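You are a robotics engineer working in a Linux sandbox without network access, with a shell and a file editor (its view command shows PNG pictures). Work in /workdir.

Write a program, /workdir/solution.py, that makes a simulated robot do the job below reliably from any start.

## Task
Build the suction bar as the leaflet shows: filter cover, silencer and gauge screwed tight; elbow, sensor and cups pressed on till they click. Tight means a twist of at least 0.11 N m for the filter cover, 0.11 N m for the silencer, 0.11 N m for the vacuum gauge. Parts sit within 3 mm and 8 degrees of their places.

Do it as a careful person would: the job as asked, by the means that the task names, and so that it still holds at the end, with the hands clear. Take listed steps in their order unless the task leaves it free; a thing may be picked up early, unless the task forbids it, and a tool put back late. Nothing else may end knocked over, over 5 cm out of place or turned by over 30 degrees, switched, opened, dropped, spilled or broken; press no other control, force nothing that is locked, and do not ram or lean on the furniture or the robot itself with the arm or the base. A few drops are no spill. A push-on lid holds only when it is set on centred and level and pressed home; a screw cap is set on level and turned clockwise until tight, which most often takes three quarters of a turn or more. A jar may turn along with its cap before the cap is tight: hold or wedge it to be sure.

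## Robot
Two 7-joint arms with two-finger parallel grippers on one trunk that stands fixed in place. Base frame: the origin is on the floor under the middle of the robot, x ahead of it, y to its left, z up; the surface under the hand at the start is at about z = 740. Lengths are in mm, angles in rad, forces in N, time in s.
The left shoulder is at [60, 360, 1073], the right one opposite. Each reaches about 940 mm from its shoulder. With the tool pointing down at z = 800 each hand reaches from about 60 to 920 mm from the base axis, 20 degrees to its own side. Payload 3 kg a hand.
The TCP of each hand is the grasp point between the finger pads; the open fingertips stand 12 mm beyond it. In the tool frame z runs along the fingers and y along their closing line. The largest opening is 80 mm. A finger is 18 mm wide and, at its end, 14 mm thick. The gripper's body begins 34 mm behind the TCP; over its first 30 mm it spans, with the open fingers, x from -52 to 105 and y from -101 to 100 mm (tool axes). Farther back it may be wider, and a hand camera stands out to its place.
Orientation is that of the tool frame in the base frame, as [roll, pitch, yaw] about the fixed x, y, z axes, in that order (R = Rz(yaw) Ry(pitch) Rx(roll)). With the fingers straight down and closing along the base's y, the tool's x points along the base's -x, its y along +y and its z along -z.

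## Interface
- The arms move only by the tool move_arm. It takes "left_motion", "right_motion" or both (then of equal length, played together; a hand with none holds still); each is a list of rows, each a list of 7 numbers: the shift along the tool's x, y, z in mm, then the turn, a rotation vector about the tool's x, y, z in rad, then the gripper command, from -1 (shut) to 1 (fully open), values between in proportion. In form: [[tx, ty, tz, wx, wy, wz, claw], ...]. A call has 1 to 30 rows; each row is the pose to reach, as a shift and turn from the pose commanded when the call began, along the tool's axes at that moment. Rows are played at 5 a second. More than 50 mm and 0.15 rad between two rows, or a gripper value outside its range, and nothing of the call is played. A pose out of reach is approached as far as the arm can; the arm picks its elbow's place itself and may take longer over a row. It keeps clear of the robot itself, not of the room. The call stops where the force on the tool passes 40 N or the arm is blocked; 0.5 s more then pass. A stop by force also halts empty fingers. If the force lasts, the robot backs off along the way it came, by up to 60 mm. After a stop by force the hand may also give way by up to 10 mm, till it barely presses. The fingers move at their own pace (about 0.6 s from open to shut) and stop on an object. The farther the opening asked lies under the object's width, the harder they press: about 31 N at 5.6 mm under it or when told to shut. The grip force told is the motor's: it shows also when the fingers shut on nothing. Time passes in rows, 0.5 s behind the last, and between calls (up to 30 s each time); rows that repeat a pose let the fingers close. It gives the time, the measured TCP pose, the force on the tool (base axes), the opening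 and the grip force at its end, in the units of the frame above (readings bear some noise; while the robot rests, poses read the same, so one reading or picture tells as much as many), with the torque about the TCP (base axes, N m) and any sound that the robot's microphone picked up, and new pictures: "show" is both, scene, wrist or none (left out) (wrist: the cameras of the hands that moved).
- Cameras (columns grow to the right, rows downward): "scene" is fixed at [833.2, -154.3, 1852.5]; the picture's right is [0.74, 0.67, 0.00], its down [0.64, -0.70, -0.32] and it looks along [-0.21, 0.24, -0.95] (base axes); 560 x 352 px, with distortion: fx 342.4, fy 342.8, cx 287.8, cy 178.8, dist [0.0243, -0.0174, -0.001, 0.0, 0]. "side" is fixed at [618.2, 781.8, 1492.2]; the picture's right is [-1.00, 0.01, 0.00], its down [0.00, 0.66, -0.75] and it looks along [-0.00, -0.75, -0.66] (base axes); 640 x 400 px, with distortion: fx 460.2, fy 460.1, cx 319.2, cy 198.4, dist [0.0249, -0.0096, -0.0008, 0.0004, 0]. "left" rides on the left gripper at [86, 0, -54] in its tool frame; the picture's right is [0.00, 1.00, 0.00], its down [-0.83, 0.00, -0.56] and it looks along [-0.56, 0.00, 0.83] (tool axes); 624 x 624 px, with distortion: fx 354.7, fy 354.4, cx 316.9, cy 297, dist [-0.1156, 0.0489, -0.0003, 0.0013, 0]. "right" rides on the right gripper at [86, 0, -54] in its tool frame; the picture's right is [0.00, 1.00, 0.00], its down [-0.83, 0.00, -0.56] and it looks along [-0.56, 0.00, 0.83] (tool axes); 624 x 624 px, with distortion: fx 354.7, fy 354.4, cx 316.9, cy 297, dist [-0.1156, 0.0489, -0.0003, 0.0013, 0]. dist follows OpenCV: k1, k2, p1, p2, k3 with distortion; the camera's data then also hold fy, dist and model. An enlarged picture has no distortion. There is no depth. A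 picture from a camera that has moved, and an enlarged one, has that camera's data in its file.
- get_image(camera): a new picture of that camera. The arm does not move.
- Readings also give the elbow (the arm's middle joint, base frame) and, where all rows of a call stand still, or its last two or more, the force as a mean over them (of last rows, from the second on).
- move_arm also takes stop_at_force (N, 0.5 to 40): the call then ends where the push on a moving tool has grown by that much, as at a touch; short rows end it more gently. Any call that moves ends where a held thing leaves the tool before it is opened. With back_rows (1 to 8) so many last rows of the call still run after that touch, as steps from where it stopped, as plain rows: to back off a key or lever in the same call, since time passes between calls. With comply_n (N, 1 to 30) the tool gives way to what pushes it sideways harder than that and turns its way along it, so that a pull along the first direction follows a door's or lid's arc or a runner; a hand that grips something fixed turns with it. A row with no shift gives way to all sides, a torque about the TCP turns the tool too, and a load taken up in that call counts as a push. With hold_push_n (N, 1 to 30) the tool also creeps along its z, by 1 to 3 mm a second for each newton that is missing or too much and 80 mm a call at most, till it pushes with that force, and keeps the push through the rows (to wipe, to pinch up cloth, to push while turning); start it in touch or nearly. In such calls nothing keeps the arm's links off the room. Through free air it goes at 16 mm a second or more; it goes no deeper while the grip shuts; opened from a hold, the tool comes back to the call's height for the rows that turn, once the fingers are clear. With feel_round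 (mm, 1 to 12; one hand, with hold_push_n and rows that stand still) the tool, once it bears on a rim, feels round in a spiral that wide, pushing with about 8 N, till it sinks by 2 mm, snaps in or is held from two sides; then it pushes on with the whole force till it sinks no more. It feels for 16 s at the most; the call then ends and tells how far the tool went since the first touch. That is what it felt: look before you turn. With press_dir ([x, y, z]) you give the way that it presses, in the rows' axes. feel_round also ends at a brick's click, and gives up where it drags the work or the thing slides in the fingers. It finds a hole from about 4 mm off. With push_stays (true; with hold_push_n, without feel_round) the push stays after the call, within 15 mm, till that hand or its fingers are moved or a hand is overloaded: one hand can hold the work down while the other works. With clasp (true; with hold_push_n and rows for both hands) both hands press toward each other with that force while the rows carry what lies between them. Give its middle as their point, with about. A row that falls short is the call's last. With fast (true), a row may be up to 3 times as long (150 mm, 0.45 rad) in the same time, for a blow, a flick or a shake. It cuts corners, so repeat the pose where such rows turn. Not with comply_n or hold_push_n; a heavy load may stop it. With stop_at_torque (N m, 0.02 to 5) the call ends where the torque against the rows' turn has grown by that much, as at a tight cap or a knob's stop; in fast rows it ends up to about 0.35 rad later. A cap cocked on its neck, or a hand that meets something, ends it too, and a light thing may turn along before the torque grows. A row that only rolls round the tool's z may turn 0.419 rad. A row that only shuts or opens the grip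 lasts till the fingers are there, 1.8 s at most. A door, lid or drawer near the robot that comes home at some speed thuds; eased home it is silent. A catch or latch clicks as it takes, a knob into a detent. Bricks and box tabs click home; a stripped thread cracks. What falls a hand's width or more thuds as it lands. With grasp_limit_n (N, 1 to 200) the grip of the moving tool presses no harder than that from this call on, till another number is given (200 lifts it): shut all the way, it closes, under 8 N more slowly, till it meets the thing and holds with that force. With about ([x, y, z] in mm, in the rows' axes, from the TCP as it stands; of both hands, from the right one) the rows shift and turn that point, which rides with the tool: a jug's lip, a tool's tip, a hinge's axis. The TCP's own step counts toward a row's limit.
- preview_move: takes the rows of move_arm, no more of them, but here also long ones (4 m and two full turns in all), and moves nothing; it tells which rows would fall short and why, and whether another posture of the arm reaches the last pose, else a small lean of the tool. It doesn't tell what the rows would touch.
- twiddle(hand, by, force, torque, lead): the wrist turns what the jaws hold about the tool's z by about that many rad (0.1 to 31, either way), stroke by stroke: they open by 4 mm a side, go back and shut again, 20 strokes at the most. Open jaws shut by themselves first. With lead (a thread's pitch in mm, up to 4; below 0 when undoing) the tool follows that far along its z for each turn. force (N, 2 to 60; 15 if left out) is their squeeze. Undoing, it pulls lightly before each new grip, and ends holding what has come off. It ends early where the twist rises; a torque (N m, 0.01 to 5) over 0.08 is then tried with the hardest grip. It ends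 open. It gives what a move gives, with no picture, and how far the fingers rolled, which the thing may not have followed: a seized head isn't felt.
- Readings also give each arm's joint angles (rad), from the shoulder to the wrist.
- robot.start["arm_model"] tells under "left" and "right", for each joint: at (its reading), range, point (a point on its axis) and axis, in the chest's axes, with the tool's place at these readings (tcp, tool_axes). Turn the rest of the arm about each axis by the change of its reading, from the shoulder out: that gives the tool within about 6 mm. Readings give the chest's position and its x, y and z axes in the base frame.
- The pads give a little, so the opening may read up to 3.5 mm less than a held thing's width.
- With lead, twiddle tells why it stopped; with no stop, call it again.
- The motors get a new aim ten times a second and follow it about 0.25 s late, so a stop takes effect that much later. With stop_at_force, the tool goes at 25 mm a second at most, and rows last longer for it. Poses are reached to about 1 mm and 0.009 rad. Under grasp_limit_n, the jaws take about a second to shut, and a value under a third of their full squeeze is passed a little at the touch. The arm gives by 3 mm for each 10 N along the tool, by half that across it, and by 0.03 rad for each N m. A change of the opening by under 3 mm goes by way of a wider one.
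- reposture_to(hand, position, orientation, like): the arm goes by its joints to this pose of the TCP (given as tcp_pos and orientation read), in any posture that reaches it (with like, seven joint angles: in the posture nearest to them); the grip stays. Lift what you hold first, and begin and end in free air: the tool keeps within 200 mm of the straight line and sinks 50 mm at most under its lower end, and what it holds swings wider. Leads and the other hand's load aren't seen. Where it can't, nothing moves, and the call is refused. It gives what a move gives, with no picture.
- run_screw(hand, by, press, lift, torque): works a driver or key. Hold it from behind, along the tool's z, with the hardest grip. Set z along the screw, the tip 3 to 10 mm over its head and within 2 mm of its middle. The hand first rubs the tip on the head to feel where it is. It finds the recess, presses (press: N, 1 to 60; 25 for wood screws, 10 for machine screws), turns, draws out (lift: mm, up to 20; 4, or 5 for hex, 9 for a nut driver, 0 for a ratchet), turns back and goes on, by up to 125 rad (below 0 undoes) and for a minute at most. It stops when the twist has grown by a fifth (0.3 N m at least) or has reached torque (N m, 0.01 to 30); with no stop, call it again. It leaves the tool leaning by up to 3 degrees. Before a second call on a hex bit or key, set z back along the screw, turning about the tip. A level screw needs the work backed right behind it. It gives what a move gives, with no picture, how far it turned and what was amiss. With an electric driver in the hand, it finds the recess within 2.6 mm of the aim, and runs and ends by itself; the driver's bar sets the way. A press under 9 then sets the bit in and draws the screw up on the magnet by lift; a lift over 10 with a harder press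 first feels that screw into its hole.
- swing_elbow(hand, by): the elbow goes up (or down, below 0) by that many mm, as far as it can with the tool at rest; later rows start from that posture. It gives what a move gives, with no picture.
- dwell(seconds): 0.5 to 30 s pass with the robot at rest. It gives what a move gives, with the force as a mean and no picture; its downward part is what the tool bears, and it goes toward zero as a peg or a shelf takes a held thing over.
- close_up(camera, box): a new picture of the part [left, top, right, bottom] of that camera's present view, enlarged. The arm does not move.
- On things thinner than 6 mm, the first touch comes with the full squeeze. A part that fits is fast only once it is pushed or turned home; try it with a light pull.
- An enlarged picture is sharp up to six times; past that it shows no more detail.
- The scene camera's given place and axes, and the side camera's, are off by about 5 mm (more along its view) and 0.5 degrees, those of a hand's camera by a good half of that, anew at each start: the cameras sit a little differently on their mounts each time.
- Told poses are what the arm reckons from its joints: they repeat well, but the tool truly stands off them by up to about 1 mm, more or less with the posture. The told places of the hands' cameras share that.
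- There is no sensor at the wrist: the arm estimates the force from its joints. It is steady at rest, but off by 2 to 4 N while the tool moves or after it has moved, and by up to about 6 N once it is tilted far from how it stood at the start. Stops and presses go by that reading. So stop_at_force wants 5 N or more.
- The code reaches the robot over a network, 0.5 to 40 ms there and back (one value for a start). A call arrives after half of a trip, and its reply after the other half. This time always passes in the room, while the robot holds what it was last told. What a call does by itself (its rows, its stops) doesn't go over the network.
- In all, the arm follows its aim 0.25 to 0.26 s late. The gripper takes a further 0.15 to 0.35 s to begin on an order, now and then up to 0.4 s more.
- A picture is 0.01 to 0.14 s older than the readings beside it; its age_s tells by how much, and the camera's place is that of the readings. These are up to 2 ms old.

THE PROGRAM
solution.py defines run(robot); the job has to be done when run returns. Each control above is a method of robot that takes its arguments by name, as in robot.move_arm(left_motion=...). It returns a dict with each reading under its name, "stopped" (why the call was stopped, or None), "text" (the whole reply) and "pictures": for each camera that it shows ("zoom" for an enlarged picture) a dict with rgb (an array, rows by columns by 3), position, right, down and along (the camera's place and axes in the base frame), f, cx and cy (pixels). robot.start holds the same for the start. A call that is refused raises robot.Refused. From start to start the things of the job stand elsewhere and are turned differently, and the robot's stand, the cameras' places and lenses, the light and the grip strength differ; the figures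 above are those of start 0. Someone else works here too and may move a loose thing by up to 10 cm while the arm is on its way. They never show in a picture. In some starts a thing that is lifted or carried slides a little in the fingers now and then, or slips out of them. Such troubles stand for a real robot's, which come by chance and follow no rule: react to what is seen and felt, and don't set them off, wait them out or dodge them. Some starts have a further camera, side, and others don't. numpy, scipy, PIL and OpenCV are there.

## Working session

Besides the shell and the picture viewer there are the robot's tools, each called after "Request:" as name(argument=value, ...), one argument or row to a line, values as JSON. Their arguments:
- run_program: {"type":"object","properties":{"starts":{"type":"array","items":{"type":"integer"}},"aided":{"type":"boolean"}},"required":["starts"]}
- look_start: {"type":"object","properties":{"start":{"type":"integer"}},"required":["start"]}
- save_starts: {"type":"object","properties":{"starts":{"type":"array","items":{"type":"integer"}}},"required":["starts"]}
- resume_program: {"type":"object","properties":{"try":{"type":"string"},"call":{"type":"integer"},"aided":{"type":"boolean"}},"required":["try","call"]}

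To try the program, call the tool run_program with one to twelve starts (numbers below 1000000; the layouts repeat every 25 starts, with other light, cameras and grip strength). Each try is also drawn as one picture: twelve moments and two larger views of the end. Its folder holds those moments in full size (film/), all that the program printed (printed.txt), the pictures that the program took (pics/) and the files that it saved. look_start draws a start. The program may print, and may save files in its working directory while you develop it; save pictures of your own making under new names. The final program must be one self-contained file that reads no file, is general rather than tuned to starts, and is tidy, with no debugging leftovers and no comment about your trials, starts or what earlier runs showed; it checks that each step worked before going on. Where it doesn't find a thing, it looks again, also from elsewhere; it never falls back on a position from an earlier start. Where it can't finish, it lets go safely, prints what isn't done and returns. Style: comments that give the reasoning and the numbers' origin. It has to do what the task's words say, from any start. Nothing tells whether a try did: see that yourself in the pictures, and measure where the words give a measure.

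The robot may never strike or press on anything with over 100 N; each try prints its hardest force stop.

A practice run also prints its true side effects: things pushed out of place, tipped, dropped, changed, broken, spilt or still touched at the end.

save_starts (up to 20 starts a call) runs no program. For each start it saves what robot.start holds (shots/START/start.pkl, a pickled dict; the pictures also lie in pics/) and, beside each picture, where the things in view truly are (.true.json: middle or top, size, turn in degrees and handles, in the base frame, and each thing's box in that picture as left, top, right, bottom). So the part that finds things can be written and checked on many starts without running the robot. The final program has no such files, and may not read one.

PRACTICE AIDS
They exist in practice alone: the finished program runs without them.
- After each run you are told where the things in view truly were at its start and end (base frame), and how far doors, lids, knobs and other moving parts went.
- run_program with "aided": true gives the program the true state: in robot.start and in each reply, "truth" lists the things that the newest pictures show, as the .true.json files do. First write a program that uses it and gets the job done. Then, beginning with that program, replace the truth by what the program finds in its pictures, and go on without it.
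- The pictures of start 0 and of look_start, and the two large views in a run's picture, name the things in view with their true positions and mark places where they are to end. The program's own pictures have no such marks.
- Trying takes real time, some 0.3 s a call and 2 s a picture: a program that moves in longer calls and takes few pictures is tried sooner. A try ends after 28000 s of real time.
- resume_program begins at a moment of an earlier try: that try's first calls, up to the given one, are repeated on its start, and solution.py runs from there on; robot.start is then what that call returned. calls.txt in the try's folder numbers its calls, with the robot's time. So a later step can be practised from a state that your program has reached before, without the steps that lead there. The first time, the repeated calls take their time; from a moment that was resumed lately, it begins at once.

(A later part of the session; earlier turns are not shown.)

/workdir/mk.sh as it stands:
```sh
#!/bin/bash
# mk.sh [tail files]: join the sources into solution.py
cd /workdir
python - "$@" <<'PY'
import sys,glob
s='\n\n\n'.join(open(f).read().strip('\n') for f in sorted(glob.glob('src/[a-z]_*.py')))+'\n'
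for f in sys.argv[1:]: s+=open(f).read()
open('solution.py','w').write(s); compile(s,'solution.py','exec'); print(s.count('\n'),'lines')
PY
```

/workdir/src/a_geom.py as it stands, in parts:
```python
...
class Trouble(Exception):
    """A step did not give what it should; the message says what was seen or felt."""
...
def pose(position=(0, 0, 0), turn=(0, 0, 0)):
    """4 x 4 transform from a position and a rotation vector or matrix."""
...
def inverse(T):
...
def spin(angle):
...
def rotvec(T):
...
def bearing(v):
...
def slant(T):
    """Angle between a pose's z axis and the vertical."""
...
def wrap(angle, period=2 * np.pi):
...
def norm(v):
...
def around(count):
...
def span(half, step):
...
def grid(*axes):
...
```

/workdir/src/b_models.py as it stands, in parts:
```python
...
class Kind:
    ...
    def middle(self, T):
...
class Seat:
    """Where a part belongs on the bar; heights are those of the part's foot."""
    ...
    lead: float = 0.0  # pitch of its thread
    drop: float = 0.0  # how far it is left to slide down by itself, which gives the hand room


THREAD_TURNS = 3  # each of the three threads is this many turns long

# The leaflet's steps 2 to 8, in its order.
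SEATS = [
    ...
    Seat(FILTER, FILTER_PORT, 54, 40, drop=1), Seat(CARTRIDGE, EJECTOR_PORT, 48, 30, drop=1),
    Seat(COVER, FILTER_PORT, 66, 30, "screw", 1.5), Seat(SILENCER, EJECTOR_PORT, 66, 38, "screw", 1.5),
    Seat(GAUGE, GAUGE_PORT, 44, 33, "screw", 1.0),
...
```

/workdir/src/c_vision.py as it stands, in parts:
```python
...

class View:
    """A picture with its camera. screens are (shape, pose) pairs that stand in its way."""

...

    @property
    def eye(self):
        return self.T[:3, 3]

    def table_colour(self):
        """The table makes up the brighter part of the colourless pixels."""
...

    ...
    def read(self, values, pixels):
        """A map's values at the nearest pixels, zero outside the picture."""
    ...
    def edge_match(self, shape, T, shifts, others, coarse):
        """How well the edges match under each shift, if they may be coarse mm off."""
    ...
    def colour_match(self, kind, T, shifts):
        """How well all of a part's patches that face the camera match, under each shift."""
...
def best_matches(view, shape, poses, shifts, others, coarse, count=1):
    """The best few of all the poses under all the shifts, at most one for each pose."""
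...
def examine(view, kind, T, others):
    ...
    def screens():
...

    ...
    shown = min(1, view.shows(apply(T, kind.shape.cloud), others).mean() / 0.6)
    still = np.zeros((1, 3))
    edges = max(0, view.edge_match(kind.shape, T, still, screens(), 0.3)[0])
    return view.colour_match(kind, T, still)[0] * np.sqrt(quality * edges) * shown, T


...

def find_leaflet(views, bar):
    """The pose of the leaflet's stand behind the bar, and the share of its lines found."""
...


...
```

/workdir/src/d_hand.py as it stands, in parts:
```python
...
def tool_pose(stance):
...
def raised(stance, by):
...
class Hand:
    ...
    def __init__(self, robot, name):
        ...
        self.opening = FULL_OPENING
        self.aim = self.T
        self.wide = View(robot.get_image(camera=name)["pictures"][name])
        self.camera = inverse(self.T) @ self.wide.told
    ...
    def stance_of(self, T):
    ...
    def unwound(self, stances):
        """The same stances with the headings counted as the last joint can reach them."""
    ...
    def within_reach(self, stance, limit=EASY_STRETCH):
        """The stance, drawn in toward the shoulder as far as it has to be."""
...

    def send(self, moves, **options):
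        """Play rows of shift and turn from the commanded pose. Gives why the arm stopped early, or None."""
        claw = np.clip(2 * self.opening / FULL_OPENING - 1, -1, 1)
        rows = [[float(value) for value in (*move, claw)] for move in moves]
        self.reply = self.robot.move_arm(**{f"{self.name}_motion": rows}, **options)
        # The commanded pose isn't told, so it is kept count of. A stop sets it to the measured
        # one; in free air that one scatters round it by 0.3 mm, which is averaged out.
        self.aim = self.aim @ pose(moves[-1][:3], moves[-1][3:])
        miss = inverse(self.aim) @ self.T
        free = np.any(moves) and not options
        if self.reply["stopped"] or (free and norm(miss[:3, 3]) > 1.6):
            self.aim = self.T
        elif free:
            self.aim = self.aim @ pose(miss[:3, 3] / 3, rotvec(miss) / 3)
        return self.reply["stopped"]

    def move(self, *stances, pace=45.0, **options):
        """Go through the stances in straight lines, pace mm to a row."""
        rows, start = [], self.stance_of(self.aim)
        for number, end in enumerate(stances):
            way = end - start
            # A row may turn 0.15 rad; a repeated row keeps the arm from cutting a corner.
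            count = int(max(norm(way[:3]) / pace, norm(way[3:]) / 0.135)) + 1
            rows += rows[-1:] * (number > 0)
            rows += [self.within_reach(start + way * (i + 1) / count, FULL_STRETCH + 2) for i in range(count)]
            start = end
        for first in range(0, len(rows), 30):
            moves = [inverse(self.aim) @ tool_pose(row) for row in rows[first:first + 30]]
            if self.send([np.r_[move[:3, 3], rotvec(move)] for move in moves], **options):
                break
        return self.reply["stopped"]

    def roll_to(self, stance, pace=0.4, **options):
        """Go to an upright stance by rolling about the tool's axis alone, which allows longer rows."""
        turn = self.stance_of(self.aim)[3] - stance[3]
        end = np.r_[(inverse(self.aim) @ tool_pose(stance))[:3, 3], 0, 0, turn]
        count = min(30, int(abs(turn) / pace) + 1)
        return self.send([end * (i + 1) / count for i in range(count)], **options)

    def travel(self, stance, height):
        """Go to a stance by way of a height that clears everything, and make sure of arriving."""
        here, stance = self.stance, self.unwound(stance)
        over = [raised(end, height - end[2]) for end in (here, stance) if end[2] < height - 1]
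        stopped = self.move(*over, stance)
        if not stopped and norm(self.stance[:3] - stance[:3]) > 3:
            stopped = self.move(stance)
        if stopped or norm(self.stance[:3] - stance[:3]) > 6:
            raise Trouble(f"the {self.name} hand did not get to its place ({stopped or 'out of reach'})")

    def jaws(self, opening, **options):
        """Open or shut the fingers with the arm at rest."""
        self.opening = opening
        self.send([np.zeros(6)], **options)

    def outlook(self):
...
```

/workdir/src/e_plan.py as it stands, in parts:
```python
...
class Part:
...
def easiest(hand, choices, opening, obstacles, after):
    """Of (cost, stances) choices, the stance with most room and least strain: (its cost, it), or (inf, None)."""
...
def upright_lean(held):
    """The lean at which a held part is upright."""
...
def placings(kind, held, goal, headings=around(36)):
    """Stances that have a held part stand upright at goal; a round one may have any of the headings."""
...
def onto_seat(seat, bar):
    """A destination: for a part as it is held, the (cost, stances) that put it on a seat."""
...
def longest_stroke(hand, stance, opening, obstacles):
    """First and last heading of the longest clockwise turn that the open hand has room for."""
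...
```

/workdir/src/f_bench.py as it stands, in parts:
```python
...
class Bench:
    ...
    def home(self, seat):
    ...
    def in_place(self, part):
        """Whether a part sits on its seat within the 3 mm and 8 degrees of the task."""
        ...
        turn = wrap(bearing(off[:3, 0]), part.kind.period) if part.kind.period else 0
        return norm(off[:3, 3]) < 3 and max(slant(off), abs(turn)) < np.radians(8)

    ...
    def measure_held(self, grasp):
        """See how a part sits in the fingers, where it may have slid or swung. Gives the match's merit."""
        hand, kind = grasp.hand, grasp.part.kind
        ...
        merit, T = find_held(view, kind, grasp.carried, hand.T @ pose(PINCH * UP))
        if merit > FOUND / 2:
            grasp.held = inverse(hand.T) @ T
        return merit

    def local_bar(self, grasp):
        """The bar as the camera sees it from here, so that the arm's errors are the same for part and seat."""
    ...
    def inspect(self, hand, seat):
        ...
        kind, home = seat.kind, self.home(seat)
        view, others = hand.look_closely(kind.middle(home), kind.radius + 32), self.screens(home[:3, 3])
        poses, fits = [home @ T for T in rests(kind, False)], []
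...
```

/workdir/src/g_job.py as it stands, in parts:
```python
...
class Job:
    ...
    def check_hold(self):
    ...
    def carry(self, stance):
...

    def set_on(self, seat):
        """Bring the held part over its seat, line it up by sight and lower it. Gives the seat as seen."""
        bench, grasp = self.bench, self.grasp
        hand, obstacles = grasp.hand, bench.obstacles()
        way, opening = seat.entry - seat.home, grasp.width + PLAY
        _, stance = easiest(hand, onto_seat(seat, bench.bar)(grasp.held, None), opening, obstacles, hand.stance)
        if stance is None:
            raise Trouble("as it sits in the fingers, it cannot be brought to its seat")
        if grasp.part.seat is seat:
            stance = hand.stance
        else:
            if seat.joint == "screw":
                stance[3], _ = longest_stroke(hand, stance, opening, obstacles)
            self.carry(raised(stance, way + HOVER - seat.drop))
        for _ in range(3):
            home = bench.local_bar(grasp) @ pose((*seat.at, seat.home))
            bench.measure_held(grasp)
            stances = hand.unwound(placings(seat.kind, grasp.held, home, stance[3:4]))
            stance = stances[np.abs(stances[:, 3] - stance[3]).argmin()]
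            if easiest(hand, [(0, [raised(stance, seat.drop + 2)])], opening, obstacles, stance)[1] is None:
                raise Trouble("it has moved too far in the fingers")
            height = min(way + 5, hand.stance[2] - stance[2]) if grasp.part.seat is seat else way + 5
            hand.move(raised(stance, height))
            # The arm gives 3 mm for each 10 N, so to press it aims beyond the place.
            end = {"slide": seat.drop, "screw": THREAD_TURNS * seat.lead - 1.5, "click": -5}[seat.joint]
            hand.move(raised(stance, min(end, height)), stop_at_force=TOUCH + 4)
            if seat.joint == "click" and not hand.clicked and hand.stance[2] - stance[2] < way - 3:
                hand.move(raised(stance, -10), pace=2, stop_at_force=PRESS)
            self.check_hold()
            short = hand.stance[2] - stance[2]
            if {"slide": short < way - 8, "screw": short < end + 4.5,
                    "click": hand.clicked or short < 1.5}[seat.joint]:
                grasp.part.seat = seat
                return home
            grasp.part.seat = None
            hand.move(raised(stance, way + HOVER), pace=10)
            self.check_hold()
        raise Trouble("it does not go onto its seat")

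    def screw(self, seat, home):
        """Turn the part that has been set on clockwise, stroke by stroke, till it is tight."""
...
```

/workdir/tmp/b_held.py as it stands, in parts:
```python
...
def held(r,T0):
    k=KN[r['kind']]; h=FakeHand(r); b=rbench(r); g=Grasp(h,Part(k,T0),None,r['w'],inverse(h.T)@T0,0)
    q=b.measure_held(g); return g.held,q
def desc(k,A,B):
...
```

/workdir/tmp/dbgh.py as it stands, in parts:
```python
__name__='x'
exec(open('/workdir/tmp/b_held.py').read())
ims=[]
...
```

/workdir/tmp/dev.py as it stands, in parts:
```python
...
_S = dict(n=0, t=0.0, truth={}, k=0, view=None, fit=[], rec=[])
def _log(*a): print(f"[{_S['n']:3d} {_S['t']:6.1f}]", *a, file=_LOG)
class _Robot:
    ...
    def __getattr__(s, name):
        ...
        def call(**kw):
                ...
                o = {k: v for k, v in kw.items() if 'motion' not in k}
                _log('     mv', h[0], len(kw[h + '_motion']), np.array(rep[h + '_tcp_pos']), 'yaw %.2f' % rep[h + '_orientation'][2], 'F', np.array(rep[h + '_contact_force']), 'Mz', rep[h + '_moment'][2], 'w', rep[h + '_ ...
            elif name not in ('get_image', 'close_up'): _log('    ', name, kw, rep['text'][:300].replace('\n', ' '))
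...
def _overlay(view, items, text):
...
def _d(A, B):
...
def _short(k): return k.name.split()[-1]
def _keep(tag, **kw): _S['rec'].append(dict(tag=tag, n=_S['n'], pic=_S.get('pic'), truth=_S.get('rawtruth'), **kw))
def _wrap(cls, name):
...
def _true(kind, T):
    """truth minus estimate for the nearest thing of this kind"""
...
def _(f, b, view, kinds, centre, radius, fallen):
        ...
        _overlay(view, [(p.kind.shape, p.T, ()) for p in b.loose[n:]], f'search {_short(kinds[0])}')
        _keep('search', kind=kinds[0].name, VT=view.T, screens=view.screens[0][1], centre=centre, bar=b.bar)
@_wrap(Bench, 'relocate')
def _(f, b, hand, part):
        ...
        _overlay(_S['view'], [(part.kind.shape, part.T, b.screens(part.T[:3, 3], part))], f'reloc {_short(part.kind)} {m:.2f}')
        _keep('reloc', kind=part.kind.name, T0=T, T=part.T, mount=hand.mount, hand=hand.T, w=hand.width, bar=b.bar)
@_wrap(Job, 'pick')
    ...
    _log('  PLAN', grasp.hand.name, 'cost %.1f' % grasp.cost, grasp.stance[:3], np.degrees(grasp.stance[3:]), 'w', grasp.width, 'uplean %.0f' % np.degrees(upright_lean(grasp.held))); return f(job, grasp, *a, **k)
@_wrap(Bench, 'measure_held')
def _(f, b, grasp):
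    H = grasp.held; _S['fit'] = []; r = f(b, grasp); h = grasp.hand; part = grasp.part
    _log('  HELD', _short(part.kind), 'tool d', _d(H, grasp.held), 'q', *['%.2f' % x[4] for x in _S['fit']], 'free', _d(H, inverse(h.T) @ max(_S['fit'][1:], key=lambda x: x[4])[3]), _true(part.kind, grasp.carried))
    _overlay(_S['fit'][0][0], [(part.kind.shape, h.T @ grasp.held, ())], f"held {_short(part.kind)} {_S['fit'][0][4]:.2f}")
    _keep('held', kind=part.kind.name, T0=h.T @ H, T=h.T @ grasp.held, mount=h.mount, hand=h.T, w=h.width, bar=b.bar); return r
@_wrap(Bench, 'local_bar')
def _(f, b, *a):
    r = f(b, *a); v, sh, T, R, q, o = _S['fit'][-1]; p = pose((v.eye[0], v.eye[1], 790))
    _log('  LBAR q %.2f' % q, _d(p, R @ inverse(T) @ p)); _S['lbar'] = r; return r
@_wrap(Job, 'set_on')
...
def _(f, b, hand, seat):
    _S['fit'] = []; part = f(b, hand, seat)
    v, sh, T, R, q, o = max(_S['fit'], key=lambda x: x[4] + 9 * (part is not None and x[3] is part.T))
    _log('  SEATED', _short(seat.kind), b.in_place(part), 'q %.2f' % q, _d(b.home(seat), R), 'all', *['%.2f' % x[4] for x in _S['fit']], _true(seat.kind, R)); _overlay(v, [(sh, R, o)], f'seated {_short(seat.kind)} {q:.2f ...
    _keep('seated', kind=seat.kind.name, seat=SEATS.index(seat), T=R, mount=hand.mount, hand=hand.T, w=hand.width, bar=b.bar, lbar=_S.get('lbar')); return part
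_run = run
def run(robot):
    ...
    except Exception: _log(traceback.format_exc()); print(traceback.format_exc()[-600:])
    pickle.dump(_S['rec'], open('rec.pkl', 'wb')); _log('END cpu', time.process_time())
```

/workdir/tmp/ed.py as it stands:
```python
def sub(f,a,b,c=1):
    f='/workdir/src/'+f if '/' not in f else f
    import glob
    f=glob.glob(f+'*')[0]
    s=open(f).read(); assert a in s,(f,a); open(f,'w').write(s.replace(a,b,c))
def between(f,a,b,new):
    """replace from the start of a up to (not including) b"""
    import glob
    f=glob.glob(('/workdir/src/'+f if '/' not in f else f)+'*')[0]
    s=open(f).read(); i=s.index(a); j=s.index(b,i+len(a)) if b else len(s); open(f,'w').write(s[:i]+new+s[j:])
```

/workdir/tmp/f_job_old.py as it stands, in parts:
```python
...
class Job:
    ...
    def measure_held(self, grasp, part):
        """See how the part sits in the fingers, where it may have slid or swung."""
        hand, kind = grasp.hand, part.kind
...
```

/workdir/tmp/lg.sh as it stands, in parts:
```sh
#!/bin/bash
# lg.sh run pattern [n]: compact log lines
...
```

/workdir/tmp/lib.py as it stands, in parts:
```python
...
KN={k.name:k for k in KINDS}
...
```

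Request:
resume_program(
  try="015_start1",
  call=340,
)

```text
start 1: the program ran to its end; ended at 538 s after 7 calls; force stops 0; side effects: none; picture: runs/017_start1/film.png
truly, at the start (base frame, mm): coil spring middle [748.0, 339.0, 763.0], turned -76.0 degrees; brass bush middle [761.0, 289.0, 757.0], turned -76.0 degrees; coil spring middle [793.0, 350.0, 763.0], turned -76.0 degrees; brass bush middle [806.0, 300.0, 757.0], turned -76.0 degrees; coil spring middle [837.0, 362.0, 763.0], turned -76.0 degrees; brass bush middle [850.0, 311.0, 757.0], turned -76.0 degrees; coil spring middle [882.0, 373.0, 763.0], turned -76.0 degrees; brass bush middle [895.0, 323.0, 757.0], turned -76.0 degrees; white filter middle [652.0, 218.0, 761.0], turned -97.0 degrees; ejector cartridge middle [638.0, 99.0, 766.0], turned -97.0 degrees; suction cup middle [754.0, -227.0, 765.0], turned -77.0 degrees; suction cup middle [842.0, -207.0, 765.0], turned -77.0 degrees; suction cup middle [771.0, -303.0, 765.0], turned -77.0 degrees; suction cup middle [859.0, -283.0, 765.0], turned -77.0 degrees; air elbow middle [660.0, 283.0, 763.0], turned -97.0 degrees; filter cover middle [645.0, 158.0, 769.0], turned -97.0 degrees
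truly, at the end (base frame, mm): coil spring middle [834.0, 185.0, 789.0], turned -96.0 degrees; brass bush middle [834.0, 185.0, 813.0], turned -86.0 degrees; coil spring middle [834.0, 95.0, 789.0], turned -103.0 degrees; brass bush middle [834.0, 95.0, 813.0], turned -106.0 degrees; coil spring middle [834.0, 4.0, 789.0], turned -96.0 degrees; brass bush middle [834.0, 4.0, 813.0], turned -76.0 degrees; coil spring middle [834.0, -86.0, 789.0], turned -115.0 degrees; brass bush middle [834.0, -86.0, 813.0], turned -126.0 degrees; suction cup middle [754.0, -227.0, 765.0], turned -77.0 degrees; suction cup middle [842.0, -207.0, 765.0], turned -77.0 degrees; suction cup middle [771.0, -303.0, 765.0], turned -77.0 degrees; suction cup middle [859.0, -283.0, 765.0], turned -77.0 degrees; air elbow middle [659.0, 283.0, 763.0], turned -97.0 degrees; filter cover middle [788.0, 132.0, 792.0], turned -64.0 degrees; silencer middle [788.0, 50.0, 798.0], turned 78.0 degrees; vacuum gauge middle [788.0, -32.0, 789.0], turned 150.0 degrees
start 522.3 [791.1 -99.8 806.6] [ 3.14 -0.   -3.1 ] [0.9 0.3 0.7] 29.4 stopped in row 1 (right hand): the force on the tool changed by as much as was asked; the commanded pose now lies on the row's line, as far along as the tool got None
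up 523.1 [792.9 -98.4 810.7] [ 3.14 -0.   -3.1 ] [-0.4  0.   0.2] 29.4 None None
down 525.1 [793.4 -98.4 806.7] [ 3.14 -0.   -3.1 ] [ 1.3 -0.9  0.3] 29.4 stopped in row 7 (right hand): the force on the tool changed by as much as was asked; the commanded pose now lies on the row's line, as far along as the tool got None
feel 533.0 [789.5 -99.6 799.9] [ 3.14  0.   -3.12] [2.8 0.1 2.4] 29.4 stopped in row 2 (right hand): it sank and bears again, or is held from two sides; the commanded pose is now the measured one snap
clock: 533.0
left_tcp_pos: [560.5, 478.4, 983.8]
left_orientation: [-3.14, 0.004, 0.955]
left_contact_force: [0.1, -1.9, -0.4]
left_mean force: [-0.69, -1.9, -1.06]
left_moment: [0.11, 0.05, 0.09]
left_gripper_width: 36.7
left_gripper_force: 0.0
left_joint angles: [-0.517, 0.016, 0.284, 2.292, -0.003, 0.838, -2.416]
left_elbow: [143.9, 380.9, 1388.1]
right_tcp_pos: [789.5, -99.6, 799.9]
right_orientation: [3.14, 0.002, -3.124]
right_contact_force: [2.8, 0.1, 2.4]
right_mean force: [1.19, -0.19, 7.63]
right_moment: [-0.1, 0.43, 0.05]
right_gripper_width: 29.4
right_gripper_force: 25.0
right_joint angles: [0.363, 1.093, -0.033, 1.052, 0.035, 0.995, 0.311]
right_elbow: [359.0, -250.2, 1145.0]
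r
['stopped', 'text', 'clock', 'the right tool went since the first touch', 'chest position', 'chest axes', 'heard', 'stopped in row 2 (right hand)', 'pictures']
still 534.0 [789.5 -99.6 799.9] [ 3.14  0.   -3.12] [ 3.1 -0.4  1.3] 29.4 None None
down 535.8 [789.5 -99.6 799.9] [ 3.14  0.   -3.12] [ 2.7 -0.2  0.5] 29.4 stopped in row 5 (right hand): the force on the tool changed by as much as was asked; the commanded pose now lies on the row's line, as far along as the tool got None
open 537.0 [789.6 -99.6 798.6] [ 3.14  0.   -3.12] [ 1.2 -0.2  1. ] 40.5 None None
up 537.9 [789.9 -99.5 829.7] [ 3.14  0.01 -3.12] [2.  0.2 1.7] 40.5 None None
```

```bash
cd /workdir && python - <<'EOF'
exec(open('tmp/ed.py').read())
between('d_','    def send(','    def roll_to(','''    def send(self, moves, **options):
        """Play rows of shift and turn from the commanded pose. Gives why the arm stopped early, or None."""
        claw = np.clip(2 * self.opening / FULL_OPENING - 1, -1, 1)
        rows = [[float(value) for value in (*move, claw)] for move in moves]
        self.reply = self.robot.move_arm(**{f"{self.name}_motion": rows}, **options)
        self.clicks += "snap" in self.heard or "click" in self.heard
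        # The commanded pose isn't told, so it is kept count of; a stop says where it leaves it.
        stopped, end = self.reply["stopped"], moves[-1]
        if stopped:
            got = inverse(self.aim) @ self.T
            got, weights = np.r_[got[:3, 3], rotvec(got)], np.array([1, 1, 1, 50, 50, 50])
            way = np.linspace([0 * got, *moves[:-1]], moves, 30).reshape(-1, 6)
            misses = norm(np.c_[(way - got)[:, :3], wrap(way - got)[:, 3:]] * weights)
            end = way[misses.argmin()] if "row's line" in stopped and misses.min() < 3 else got
        self.aim = self.aim @ pose(end[:3], end[3:])
        return stopped

    def move(self, *stances, pace=45.0, **options):
        """Go through the stances in straight lines, pace mm to a row."""
        rows, start = [], self.stance_of(self.aim)
        for number, end in enumerate(stances):
            way = end - start
            # A row may turn 0.15 rad; a repeated row keeps the arm from cutting a corner.
            count = int(max(norm(way[:3]) / pace, norm(way[3:]) / 0.135)) + 1
            rows += rows[-1:] * (number > 0)
            rows += [self.within_reach(start + way * (i + 1) / count, FULL_STRETCH + 2) for i in range(count)]
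            start = end
        for first in range(0, len(rows), 30):
            moves = [inverse(self.aim) @ tool_pose(row) for row in rows[first:first + 30]]
            if self.send([np.r_[move[:3, 3], rotvec(move)] for move in moves], **options):
                break
        return self.reply["stopped"]

    def feel(self, push):
        """Bear down on a rim with the held part and feel round for the way in."""
        self.send([np.zeros(6)] * 2, hold_push_n=push, feel_round=4, press_dir=(-self.aim[2, :3]).tolist())
        self.aim = self.T

''')
between('d_','    def travel(','    def jaws(','''    def travel(self, stance, height):
        """Go to a stance by way of a height that clears everything, and make sure of arriving."""
        here, stance = self.stance, self.unwound(stance)
        over = [raised(end, height - end[2]) for end in (here, stance) if end[2] < height - 1]
        stopped = self.move(*over, stance)
        if not stopped and norm(self.stance[:3] - stance[:3]) > 2.5:
            self.aim = self.T
            stopped = self.move(stance)
        if stopped or norm(self.stance[:3] - stance[:3]) > 6:
            raise Trouble(f"the {self.name} hand did not get to its place ({stopped or 'out of reach'})")
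        # In free air the measured pose scatters round the commanded one, which evens out errors of count.
        miss = inverse(self.aim) @ self.T
        self.aim = self.aim @ pose(miss[:3, 3] / 3, rotvec(miss) / 3)

''')
sub('d_','''    @property
    def clicked(self):
        return "snap" in self.heard or "click" in self.heard

''','')
sub('d_','''        self.aim = self.T
        self.wide''','''        self.aim = self.T       # the pose that it was last told to take
        self.clicks = 0         # how many have been heard while it moved
        self.wide''')
sub('b_','66, 30, "screw", 1.5), Seat(SILENCER, EJECTOR_PORT, 66, 38,','66, 30.5, "screw", 1.5), Seat(SILENCER, EJECTOR_PORT, 66, 39,')
sub('c_','def find_leaflet(','''def find_seated(view, kind, home, way, others):
    """Fit a part on its seat, at home or up to way above. Gives a merit from 0 to 1, and its pose."""
    turns = [turn for turn in around(24) if turn < kind.period] or around(kind.phases)
    fits = []
    # Some of a part's rings match at other heights too, so its home has the benefit of the doubt.
    for doubt, heights in ((0, span(1.5, 0.5)), (0.1, np.arange(3, way + 1, 0.7))):
        shifts = grid(span(2.1, 0.7), span(2.1, 0.7), heights)
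        for T in best_matches(view, kind.shape, [home @ spin(turn) for turn in turns], shifts, others, 0.35, count=4):
            T, quality = fit([view], kind.shape, T, (0.7, 0.7, 2, 0.02, 0.02, 0.3), others, 0.8)
            fits.append((np.sqrt(view.colour_match(kind, T, np.zeros((1, 3)))[0]) * quality - doubt, T))
    return max(fits, key=FIRST)


def find_leaflet(''')
between('f_','        view, others = hand.look_closely(kind.middle(home)',None,'''        view = hand.look_closely(kind.middle(home), kind.radius + 32)
        merit, T = find_seated(view, kind, home, seat.entry - seat.home, self.screens(home[:3, 3]))
        return Part(kind, T, seat) if merit > FOUND else None
''')
EOF
cat > tmp/b_seated.py <<'EOF'
exec(open('/workdir/tmp/lib.py').read())
import collections
S=collections.defaultdict(list); N=collections.defaultdict(list); z=np.zeros((1,3))
def go(r,i):
    s=SEATS[i]; b=rbench(r); home=b.home(s); v=rview(r); o=b.screens(home[:3,3])
    if r['tag']=='held': o=o+[(KN[r['kind']].shape,r['T'])]
    elif i!=r['seat']: o=o+[(KN[r['kind']].shape,r['T'])]
    m,T=find_seated(v,s.kind,home,s.entry-s.home,o); d=inverse(home)@T
    return m,v.colour_match(s.kind,T,z)[0],*d[:3,3],np.degrees(wrap(bearing(d[:3,0]),s.kind.period or 1e-9))
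for r in recs(sys.argv[1],('seated',),sys.argv[2:] or None):
    i=r['seat']; a=go(r,i); S[r['kind']].append(a)
    if a[0]<.55 or norm(np.array(a[2:5]))>2.4: print(r['run'],r['n'],r['kind'],np.array(a))
    for j in [j for j in range(i+1,len(SEATS)) if SEATS[j].at==SEATS[i].at][:1]: N[SEATS[j].kind.name].append(go(r,j)[0])
for n,a in S.items(): a=np.array(a); print('%-18s'%n,len(a),'min',a[:,:2].min(0),'med',np.median(a,0),'absent',np.sort(N[n])[-3:])
EOF
python tmp/b_seated.py '015*'
```

```text
015_1 64 spring [ 0.62  0.76 -1.92 -1.2   1.06 -0.  ]
015_1 108 bush [ 0.    0.   -0.02 -0.6   1.09  0.  ]
015_1 122 bush [ 0.    0.   -0.64 -1.04  0.4  -0.  ]
015_1 273 silencer [ 0.    0.    0.18 -0.41  0.35 -0.  ]
015_13 106 bush [ 0.    0.    0.22 -0.3   0.83  0.  ]
015_13 120 bush [ 0.    0.   -0.   -0.56  0.75 -0.  ]
015_13 255 silencer [0.   0.   0.72 0.96 1.58 0.  ]
015_13 257 silencer [ 0.05  0.24  0.03  1.88 -1.74 -0.  ]
015_16 147 bush [0.   0.   1.15 0.54 1.07 0.  ]
015_16 175 filter [ 0.    0.    0.57 -0.    0.62 -0.  ]
015_16 279 silencer [ 0.    0.    0.83 -0.27  0.47  0.  ]
015_22 187 bush [ 0.    0.    0.31  0.59 -1.48  0.  ]
015_22 325 silencer [ 0.    0.    0.31  0.41 -0.7  -0.  ]
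015_22 447 elbow [ 0.52  0.51 -0.48  0.46 -0.27  2.19]
spring             17 min [0.56 0.52] med [ 0.67  0.85 -0.28  0.74  0.01 -0.  ] absent []
bush               16 min [0. 0.] med [0.8  0.71 0.27 0.04 0.79 0.  ] absent [0. 0. 0.]
filter             4 min [0. 0.] med [ 0.84  0.84  0.29 -0.17  0.56  0.  ] absent []
ejector cartridge  4 min [0.87 1.  ] med [ 0.92  1.    0.35 -0.04  0.34  0.  ] absent []
filter cover       4 min [0.69 0.53] med [ 0.7   0.53 -0.33  0.59 -0.09 -0.  ] absent [0. 0. 0.]
silencer           5 min [0. 0.] med [ 0.    0.    0.31  0.41  0.35 -0.  ] absent [0. 0. 0.]
gauge              4 min [0.82 0.8 ] med [ 0.85  0.8  -1.21 -0.55  0.1   0.  ] absent []
sensor             3 min [0.97 1.  ] med [ 0.98  1.   -0.81  0.05  0.76  0.13] absent []
elbow              3 min [0.52 0.47] med [0.56 0.51 0.73 0.15 0.48 5.33] absent []
cup                12 min [0.88 1.  ] med [ 0.9   1.   -0.97  0.34 -0.18 -0.  ] absent [0. 0. 0.]
```

```bash
cd /workdir && python tmp/mg.py tmp/a.png 4 0.5 0 runs/015_start1/o094_seated_bush.jpg runs/015_start1/o108_seated_bush.jpg runs/015_start1/o273_seated_silencer.jpg runs/015_start16/o175_seated_filter.jpg runs/015_start22/o187_seated_bush.jpg runs/015_start22/o447_seated_elbow.jpg runs/015_start1/o363_seated_elbow.jpg runs/015_start13/o257_seated_silencer.jpg
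```

```text
(no output)
```

View /workdir/tmp/a.png

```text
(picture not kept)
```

```bash
cd /workdir && python - <<'EOF'
exec(open('tmp/ed.py').read())
sub('c_','''            fits.append((np.sqrt(view.colour_match(kind, T, np.zeros((1, 3)))[0]) * quality - doubt, T))''','''            edges = max(0, view.edge_match(kind.shape, T, STILL, others, 0.3)[0])
            fits.append((np.sqrt(quality * edges) - doubt, T))''')
sub('c_','''Gives a merit from 0 to 1, and its pose."""
    turns =''','''Gives a merit from 0 to 1, and its pose.

    Colours are of no help here, as the parts mirror the red bar.
    """
    turns =''')
sub('c_','''    still = np.zeros((1, 3))
''','')
sub('c_','T, still,','T, STILL,'); sub('c_','T, still)','T, STILL)')
sub('c_','''class View:''','''STILL = np.zeros((1, 3))  # as a list of shifts to try: none at all


class View:''')
EOF
python tmp/b_seated.py '015*'
```

```text
015_13 255 silencer [0.1  0.   0.72 0.96 1.58 0.  ]
015_13 257 silencer [ 0.04  0.24  0.03  1.88 -1.74 -0.  ]
015_22 103 spring [ 0.64  0.84  2.27  1.43 -0.72  0.  ]
spring             17 min [0.57 0.5 ] med [ 0.62  0.83 -0.18  0.79 -0.04  0.  ] absent []
bush               16 min [0.89 0.  ] med [0.93 0.71 0.27 0.04 0.79 0.  ] absent [0.36 0.39 0.42]
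filter             4 min [0.8 0. ] med [ 0.87  0.84  0.29 -0.17  0.56  0.  ] absent []
ejector cartridge  4 min [0.81 1.  ] med [ 0.83  1.    0.35 -0.04  0.34  0.  ] absent []
filter cover       4 min [0.93 0.53] med [ 0.93  0.53 -0.33  0.59 -0.09 -0.  ] absent [0.16 0.16 0.18]
silencer           5 min [0.04 0.  ] med [ 0.89  0.    0.31  0.41  0.35 -0.  ] absent [0.09 0.09 0.11]
gauge              4 min [0.85 0.8 ] med [ 0.88  0.8  -1.21 -0.55  0.1   0.  ] absent []
sensor             3 min [0.98 1.  ] med [ 0.98  1.   -0.81  0.05  0.76  0.13] absent []
elbow              3 min [0.7  0.47] med [0.76 0.51 0.73 0.15 0.48 5.33] absent []
cup                12 min [0.77 1.  ] med [ 0.83  1.   -0.97  0.34 -0.18 -0.  ] absent [0.14 0.16 0.19]
```

```bash
cd /workdir && grep -c -E "HEARD" runs/015*/log.txt; grep -h -o "HEARD.*" runs/015*/log.txt | sort | uniq -c; python - <<'EOF'
exec(open('tmp/ed.py').read())
between('g_','    def set_on(','    def screw(','''    def set_on(self, seat):
        """Bring the held part over its seat, line it up by sight and lower it. Gives the seat as seen."""
        bench, grasp = self.bench, self.grasp
        hand, obstacles = grasp.hand, bench.obstacles()
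        opening = grasp.width + PLAY
        _, stance = easiest(hand, onto_seat(seat, bench.bar)(grasp.held, None), opening, obstacles, hand.stance)
        if stance is None:
            raise Trouble("as it sits in the fingers, it cannot be brought to its seat")
        if grasp.part.seat is seat:
            stance = hand.stance
        else:
            if seat.joint == "screw":
                stance[3], _ = longest_stroke(hand, stance, opening, obstacles)
            self.carry(raised(stance, seat.way + HOVER - seat.drop))
        for trial in range(3):
            home = bench.local_bar(grasp) @ pose((*seat.at, seat.home))
            bench.measure_held(grasp)
            stances = hand.unwound(placings(seat.kind, grasp.held, home, stance[3:4]))
            stance = stances[np.abs(stances[:, 3] - stance[3]).argmin()]
            if easiest(hand, [(0, [raised(stance, seat.drop + 2)])], opening, obstacles, stance)[1] is None:
                raise Trouble("it has moved too far in the fingers")
            if grasp.part.seat is None:
                hand.move(raised(stance, seat.way + 4))
            # A slim part may swing in the pads if it is rubbed on a rim, so it is first measured again.
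            if self.lower(seat, stance, may_feel=trial > 0 or seat.joint != "slide"):
                grasp.part.seat = seat
                return home
            grasp.part.seat = None
            hand.move(raised(stance, seat.way + HOVER), pace=5, stop_at_force=PRESS)
            self.check_hold()
        raise Trouble("it does not go onto its seat")

    def lower(self, seat, stance, may_feel):
        """Lower the held part toward the stance that has it home. Gives whether it has gone on."""
        hand, clicks = self.grasp.hand, self.grasp.hand.clicks
        thread = THREAD_TURNS * seat.lead

        def short():
            return hand.stance[2] - stance[2]

        def down_to(height, pace, force):
            here = hand.stance_of(hand.aim)
            return hand.move(raised(here, min(0, stance[2] + height - here[2])), pace=pace, stop_at_force=force)

        # A stop takes effect 0.25 s late, so the rim is met slowly.
        stopped = down_to(seat.way - 7, 1.5, TOUCH)
        if seat.joint == "screw" and not stopped:
            stopped = down_to(thread - 1.5, 3, TOUCH) or short() > thread + 1.2
        if stopped and may_feel and hand.clicks == clicks:
            self.check_hold()
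            hand.feel(TOUCH)
        if seat.joint == "slide" and short() < seat.way - 3:
            down_to(seat.drop, 5, TOUCH + 4)
        # The arm gives 3 mm for each 10 N, so to press it aims beyond the place.
        for force in (TOUCH + 4, PRESS):
            if seat.joint == "click" and hand.clicks == clicks and short() < seat.way - 2:
                down_to(-0.4 * force, 2, force)
        self.check_hold()
        return {"slide": short() < seat.way - 8, "screw": short() < thread + 2.5,
                "click": hand.clicks > clicks or short() < 1}[seat.joint]

''')
sub('b_','''by itself, which gives the hand room
''','''by itself, which gives the hand room

    @property
    def way(self):
        return self.entry - self.home
''')
sub('f_','seat.entry - seat.home, self','seat.way, self')
sub('f_','''        return Part(kind, T, seat) if merit > FOUND else None''','''        # A bright wire gives a merit of 0.55 or more, all else 0.7; an empty seat gives up to 0.42.
        return Part(kind, T, seat) if merit > (0.45 if kind is SPRING else 0.55) else None''')
sub('f_','if merit > FOUND / 2:','if merit > FOUND:')
sub('f_','''        return norm(off[:3, 3]) < 3 and max(slant(off), abs(turn)) < np.radians(8)''','''        # Sideways the seat itself guides a part, so there the camera's own error of 1 mm is allowed for.
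        return abs(off[2, 3]) < 3 and norm(off[:2, 3]) < 3 + 1 and max(slant(off), abs(turn)) < np.radians(8)''')
d='/workdir/tmp/dev.py'
between(d,"@_wrap(Bench, 'measure_held')","@_wrap(Bench, 'local_bar')",'''@_wrap(Bench, 'measure_held')
def _(f, b, grasp):
    H = grasp.held; t = time.process_time(); r = f(b, grasp); h = grasp.hand; part = grasp.part
    _log('  HELD', _short(part.kind), 'tool d', grasp.held[:3, 3] - H[:3, 3], 'swing %.1f' % np.degrees(upright_lean(grasp.held) - upright_lean(H)), 'q %.2f' % _S['merit'], '%.0fs' % (time.process_time() - t), _true(part.kind, grasp.carried))
    _overlay(_S['fit'][-1][0], [(part.kind.shape, h.T @ grasp.held, ())], f"held {_short(part.kind)} {_S['merit']:.2f}")
    _keep('held', kind=part.kind.name, T0=h.T @ H, T=h.T @ grasp.held, mount=h.mount, white=h.white, hand=h.T, w=h.width, bar=b.bar); return r
_fh, _fs = find_held, find_seated
def find_held(*a): r = _fh(*a); _S['merit'] = r[0]; return r
def find_seated(*a): r = _fs(*a); _S['seated'] = (a[0], *r, a[-1]); return r
''')
between(d,"    _S['fit'] = []; part = f(b, hand, seat)","    _keep('seated'",'''    part = f(b, hand, seat); v, q, R, o = _S['seated']; d = _d(b.home(seat), R)
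    _log('  SEATED', _short(seat.kind), b.in_place(part), 'q %.2f' % q, d[:3], 'tilt %.1f' % np.degrees(slant(R)), 'yaw %.1f' % d[5] if seat.kind.period else '', _true(seat.kind, R)); _overlay(v, [(seat.kind.shape, R, o)], f'seated {_short(seat.kind)} {q:.2f}')
''')
sub(d,"mount=hand.mount, hand=hand.T","mount=hand.mount, white=hand.white, hand=hand.T",9)
sub(d,"VT=view.T,","VT=view.T, white=view.white,")
sub(d,"'STOP ' + rep['stopped'][:110]","'STOP ' + rep['stopped'].split('):')[-1].split(';')[0][:70]")
sub(d,"    pickle.dump(_S['rec']","    _log('TRUTH', *[f\"{t['name']} {t['centre']} {t['yaw']} {t.get('tilt')};\" for t in _S.get('rawtruth') or []])\n    pickle.dump(_S['rec']")
sub('f_','''Gives the match's merit."""''','''"""'''); sub('f_','swung. """','swung."""'); sub('f_','''            grasp.held = inverse(hand.T) @ T
        return merit
''','''            grasp.held = inverse(hand.T) @ T
''')
sub('/workdir/tmp/b_held.py',"    q=b.measure_held(g); return g.held,q","    q,T=find_held(h.v,k,T0,h.T@pose(PINCH*UP)); return inverse(h.T)@T,q")
EOF
./mk.sh tmp/dev.py; df -h /workdir | tail -1
```

```text
runs/015_start1/log.txt:6
runs/015_start13/log.txt:0
runs/015_start16/log.txt:6
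runs/015_start22/log.txt:7
      2 HEARD pop
     17 HEARD snap
1838 lines
/dev/vda        252G  2.9G   79G   4% /
```

```bash
cd /workdir && for r in 1 16 22; do W=250 tmp/lg.sh 015_start$r 'HEARD|SEAT 1[3-8]' | sed 's/STOP.*HEARD/STOP HEARD/' | cut -c1-140; done; grep -B3 -A3 'HEARD pop' runs/015*/log.txt | cut -c1-330 | sed 's/STOP.*HEARD/STOP HEARD/' | cut -c1-190
```

```text
329 == SEAT 13 sensor
345 mv r 1 [787.6 -99.7 799.9] yaw -3.13 F [-3.6 -0.7 4 ] Mz -0.02 w 29.4 25.1 {'stop_at_force': 14.0} STOP stopped in row 1 (right hand): t
348 == SEAT 14 elbow
360 mv l 1 [787 205.7 795.8] yaw 0.06 F [-3.6 -0.5 8.6] Mz 0.01 w 27.6 25.3 {'stop_at_force': 14.0} HEARD snap
363 == SEAT 15 cup
375 mv r 1 [831.8 -84.3 859.2] yaw 2.62 F [-3.3 -2.4 10.8] Mz -0.02 w 50.5 25.0 {'stop_at_force': 14.0} HEARD snap
378 == SEAT 16 cup
389 mv r 1 [832.2 3.8 859 ] yaw -2.62 F [-3.9 -2.7 7.5] Mz -0.01 w 50.9 25.3 {'stop_at_force': 14.0} HEARD snap
392 == SEAT 17 cup
403 mv r 1 [831.6 93.7 858.7] yaw 0.69 F [5 -0.1 8.5] Mz -0.02 w 50.0 24.7 {'stop_at_force': 14.0} HEARD snap
406 == SEAT 18 cup
417 == SEAT 18 cup
429 mv l 1 [833.4 185.4 859.4] yaw -0.00 F [-0.7 -2 7.4] Mz 0.14 w 49.6 25.6 {'stop_at_force': 14.0} HEARD snap
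333 == SEAT 13 sensor
349 mv r 1 [786.6 -100 799.9] yaw 3.14 F [0.4 1.4 -2.2] Mz 0.09 w 29.4 23.3 {'stop_at_force': 14.0} STOP stopped in row 1 (right hand): the 
352 == SEAT 14 elbow
364 mv l 1 [789.5 205.8 796.7] yaw 0.04 F [-5.3 1.7 9.4] Mz 0.17 w 27.6 22.5 {'stop_at_force': 14.0} HEARD snap
365 mv l 1 [789.6 205.8 796.6] yaw 0.04 F [0 0.2 -0.4] Mz 0.11 w 35.6 0.2 {'grasp_limit_n': 200} HEARD pop
367 == SEAT 15 cup
383 == SEAT 16 cup
394 mv r 1 [831 2.5 858.8] yaw -2.62 F [-4.6 -1 7.4] Mz 0.15 w 50.5 22.9 {'stop_at_force': 14.0} HEARD snap
397 == SEAT 17 cup
409 mv r 1 [830 92.4 849.3] yaw 0.69 F [4.1 2.1 5.1] Mz 0.3 w 50.2 22.4 {'stop_at_force': 14.0} HEARD snap
412 == SEAT 18 cup
423 == SEAT 18 cup
435 mv l 1 [836.1 185.3 859 ] yaw 0.00 F [-4.1 2 10.2] Mz 0.17 w 50.5 23.5 {'stop_at_force': 14.0} HEARD snap
380 == SEAT 13 sensor
384 == SEAT 13 sensor
413 == SEAT 13 sensor
429 mv r 1 [786.5 -99.7 800 ] yaw -3.14 F [0 0.4 -0.7] Mz 0.03 w 29.4 25.5 {'stop_at_force': 14.0} STOP stopped in row 1 (right hand): the f
432 == SEAT 14 elbow
444 mv l 1 [789.8 206.2 796.3] yaw 0.04 F [-3.7 0 7.1] Mz 0.29 w 27.5 25.7 {'stop_at_force': 14.0} HEARD snap
445 mv l 1 [789.7 206.4 796.1] yaw 0.04 F [0.2 0.1 -0.3] Mz 0.17 w 34.6 0.0 {'grasp_limit_n': 200} HEARD pop
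447 == SEAT 15 cup
459 mv r 1 [832.4 -86.7 858.4] yaw -3.14 F [-0.3 0.1 5.3] Mz 0.2 w 49.7 26.4 {'stop_at_force': 14.0} HEARD snap
462 == SEAT 16 cup
473 mv r 1 [832.6 4.6 859.1] yaw -2.79 F [-4.8 -1.3 5.1] Mz 0.15 w 50.5 26.2 {'stop_at_force': 14.0} HEARD snap
476 == SEAT 17 cup
488 mv r 1 [832.7 94.4 857.1] yaw 0.70 F [-1.7 -1.7 -2 ] Mz 0.16 w 49.7 25.8 {'stop_at_force': 14.0} STOP stopped in row 1 (right hand): the
491 == SEAT 18 cup
502 == SEAT 18 cup
514 mv l 1 [833.5 185.6 859 ] yaw 0.00 F [-3 2.4 9.1] Mz 0.08 w 50.8 25.8 {'stop_at_force': 14.0} HEARD snap
runs/015_start16/log.txt-[363  534.5]      mv l 1 [788.8 205.5 812.2] yaw 0.04 F [-1.2  0.4 -0.9] Mz 0.08 w 27.6 23.0   
runs/015_start16/log.txt-[364  535.9]      mv l 1 [789.5 205.8 796.7] yaw 0.04 F [-5.3  1.7  9.4] Mz 0.17 w 27.6 22.5 {'stop_at_force': 14.0}  HEARD snap
runs/015_start16/log.txt-[364  535.9]   SET foot-home [0.6 0.1 0.5] [-177.4    0.2]
runs/015_start16/log.txt:[365  537.6]      mv l 1 [789.6 205.8 796.6] yaw 0.04 F [ 0.   0.2 -0.4] Mz 0.11 w 35.6 0.2 {'grasp_limit_n': 200}  HEARD pop
runs/015_start16/log.txt-[366  539.0]      mv l 4 [789.  206.1 836.7] yaw 0.04 F [-0.3 -0.1 -2.4] Mz 0.05 w 35.6 0.1   
runs/015_start16/log.txt-[367  539.0]   SEATED elbow True q 0.78 [ 1.   0.1  0.7 -0.  -0.1  2.1] all 0.78 0.66 0.64 0.75 0.31 0.33 TRUE d [-2.1  0.3 -0.6] tilt 0 vs 0
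runs/015_start16/log.txt-[367  539.0] == SEAT 15 cup
--
runs/015_start22/log.txt-[443  652.8]      mv l 1 [789.9 206.1 813.7] yaw 0.04 F [ 0.4 -0.5  0.4] Mz 0.03 w 27.5 25.6   
runs/015_start22/log.txt-[444  654.1]      mv l 1 [789.8 206.2 796.3] yaw 0.04 F [-3.7  0.   7.1] Mz 0.29 w 27.5 25.7 {'stop_at_force': 14.0}  HEARD snap
runs/015_start22/log.txt-[444  654.1]   SET foot-home [-0.   0.2 -1.1] [-177.7    0.9]
runs/015_start22/log.txt:[445  655.7]      mv l 1 [789.7 206.4 796.1] yaw 0.04 F [ 0.2  0.1 -0.3] Mz 0.17 w 34.6 0.0 {'grasp_limit_n': 200}  HEARD pop
runs/015_start22/log.txt-[446  656.8]      mv l 3 [789.7 206.5 835.9] yaw 0.04 F [ 1.   1.6 -0.4] Mz -0.04 w 34.6 0.1   
runs/015_start22/log.txt-[447  656.8]   SEATED elbow True q 0.85 [-0.   0.5  0.  -0.1 -0.2  3.2] all 0.85 0.74 0.68 0.85 0.70 0.65 TRUE d [-2.2 -0.1  0.2] tilt 0 vs 0
runs/015_start22/log.txt-[447  656.8] == SEAT 15 cup
```

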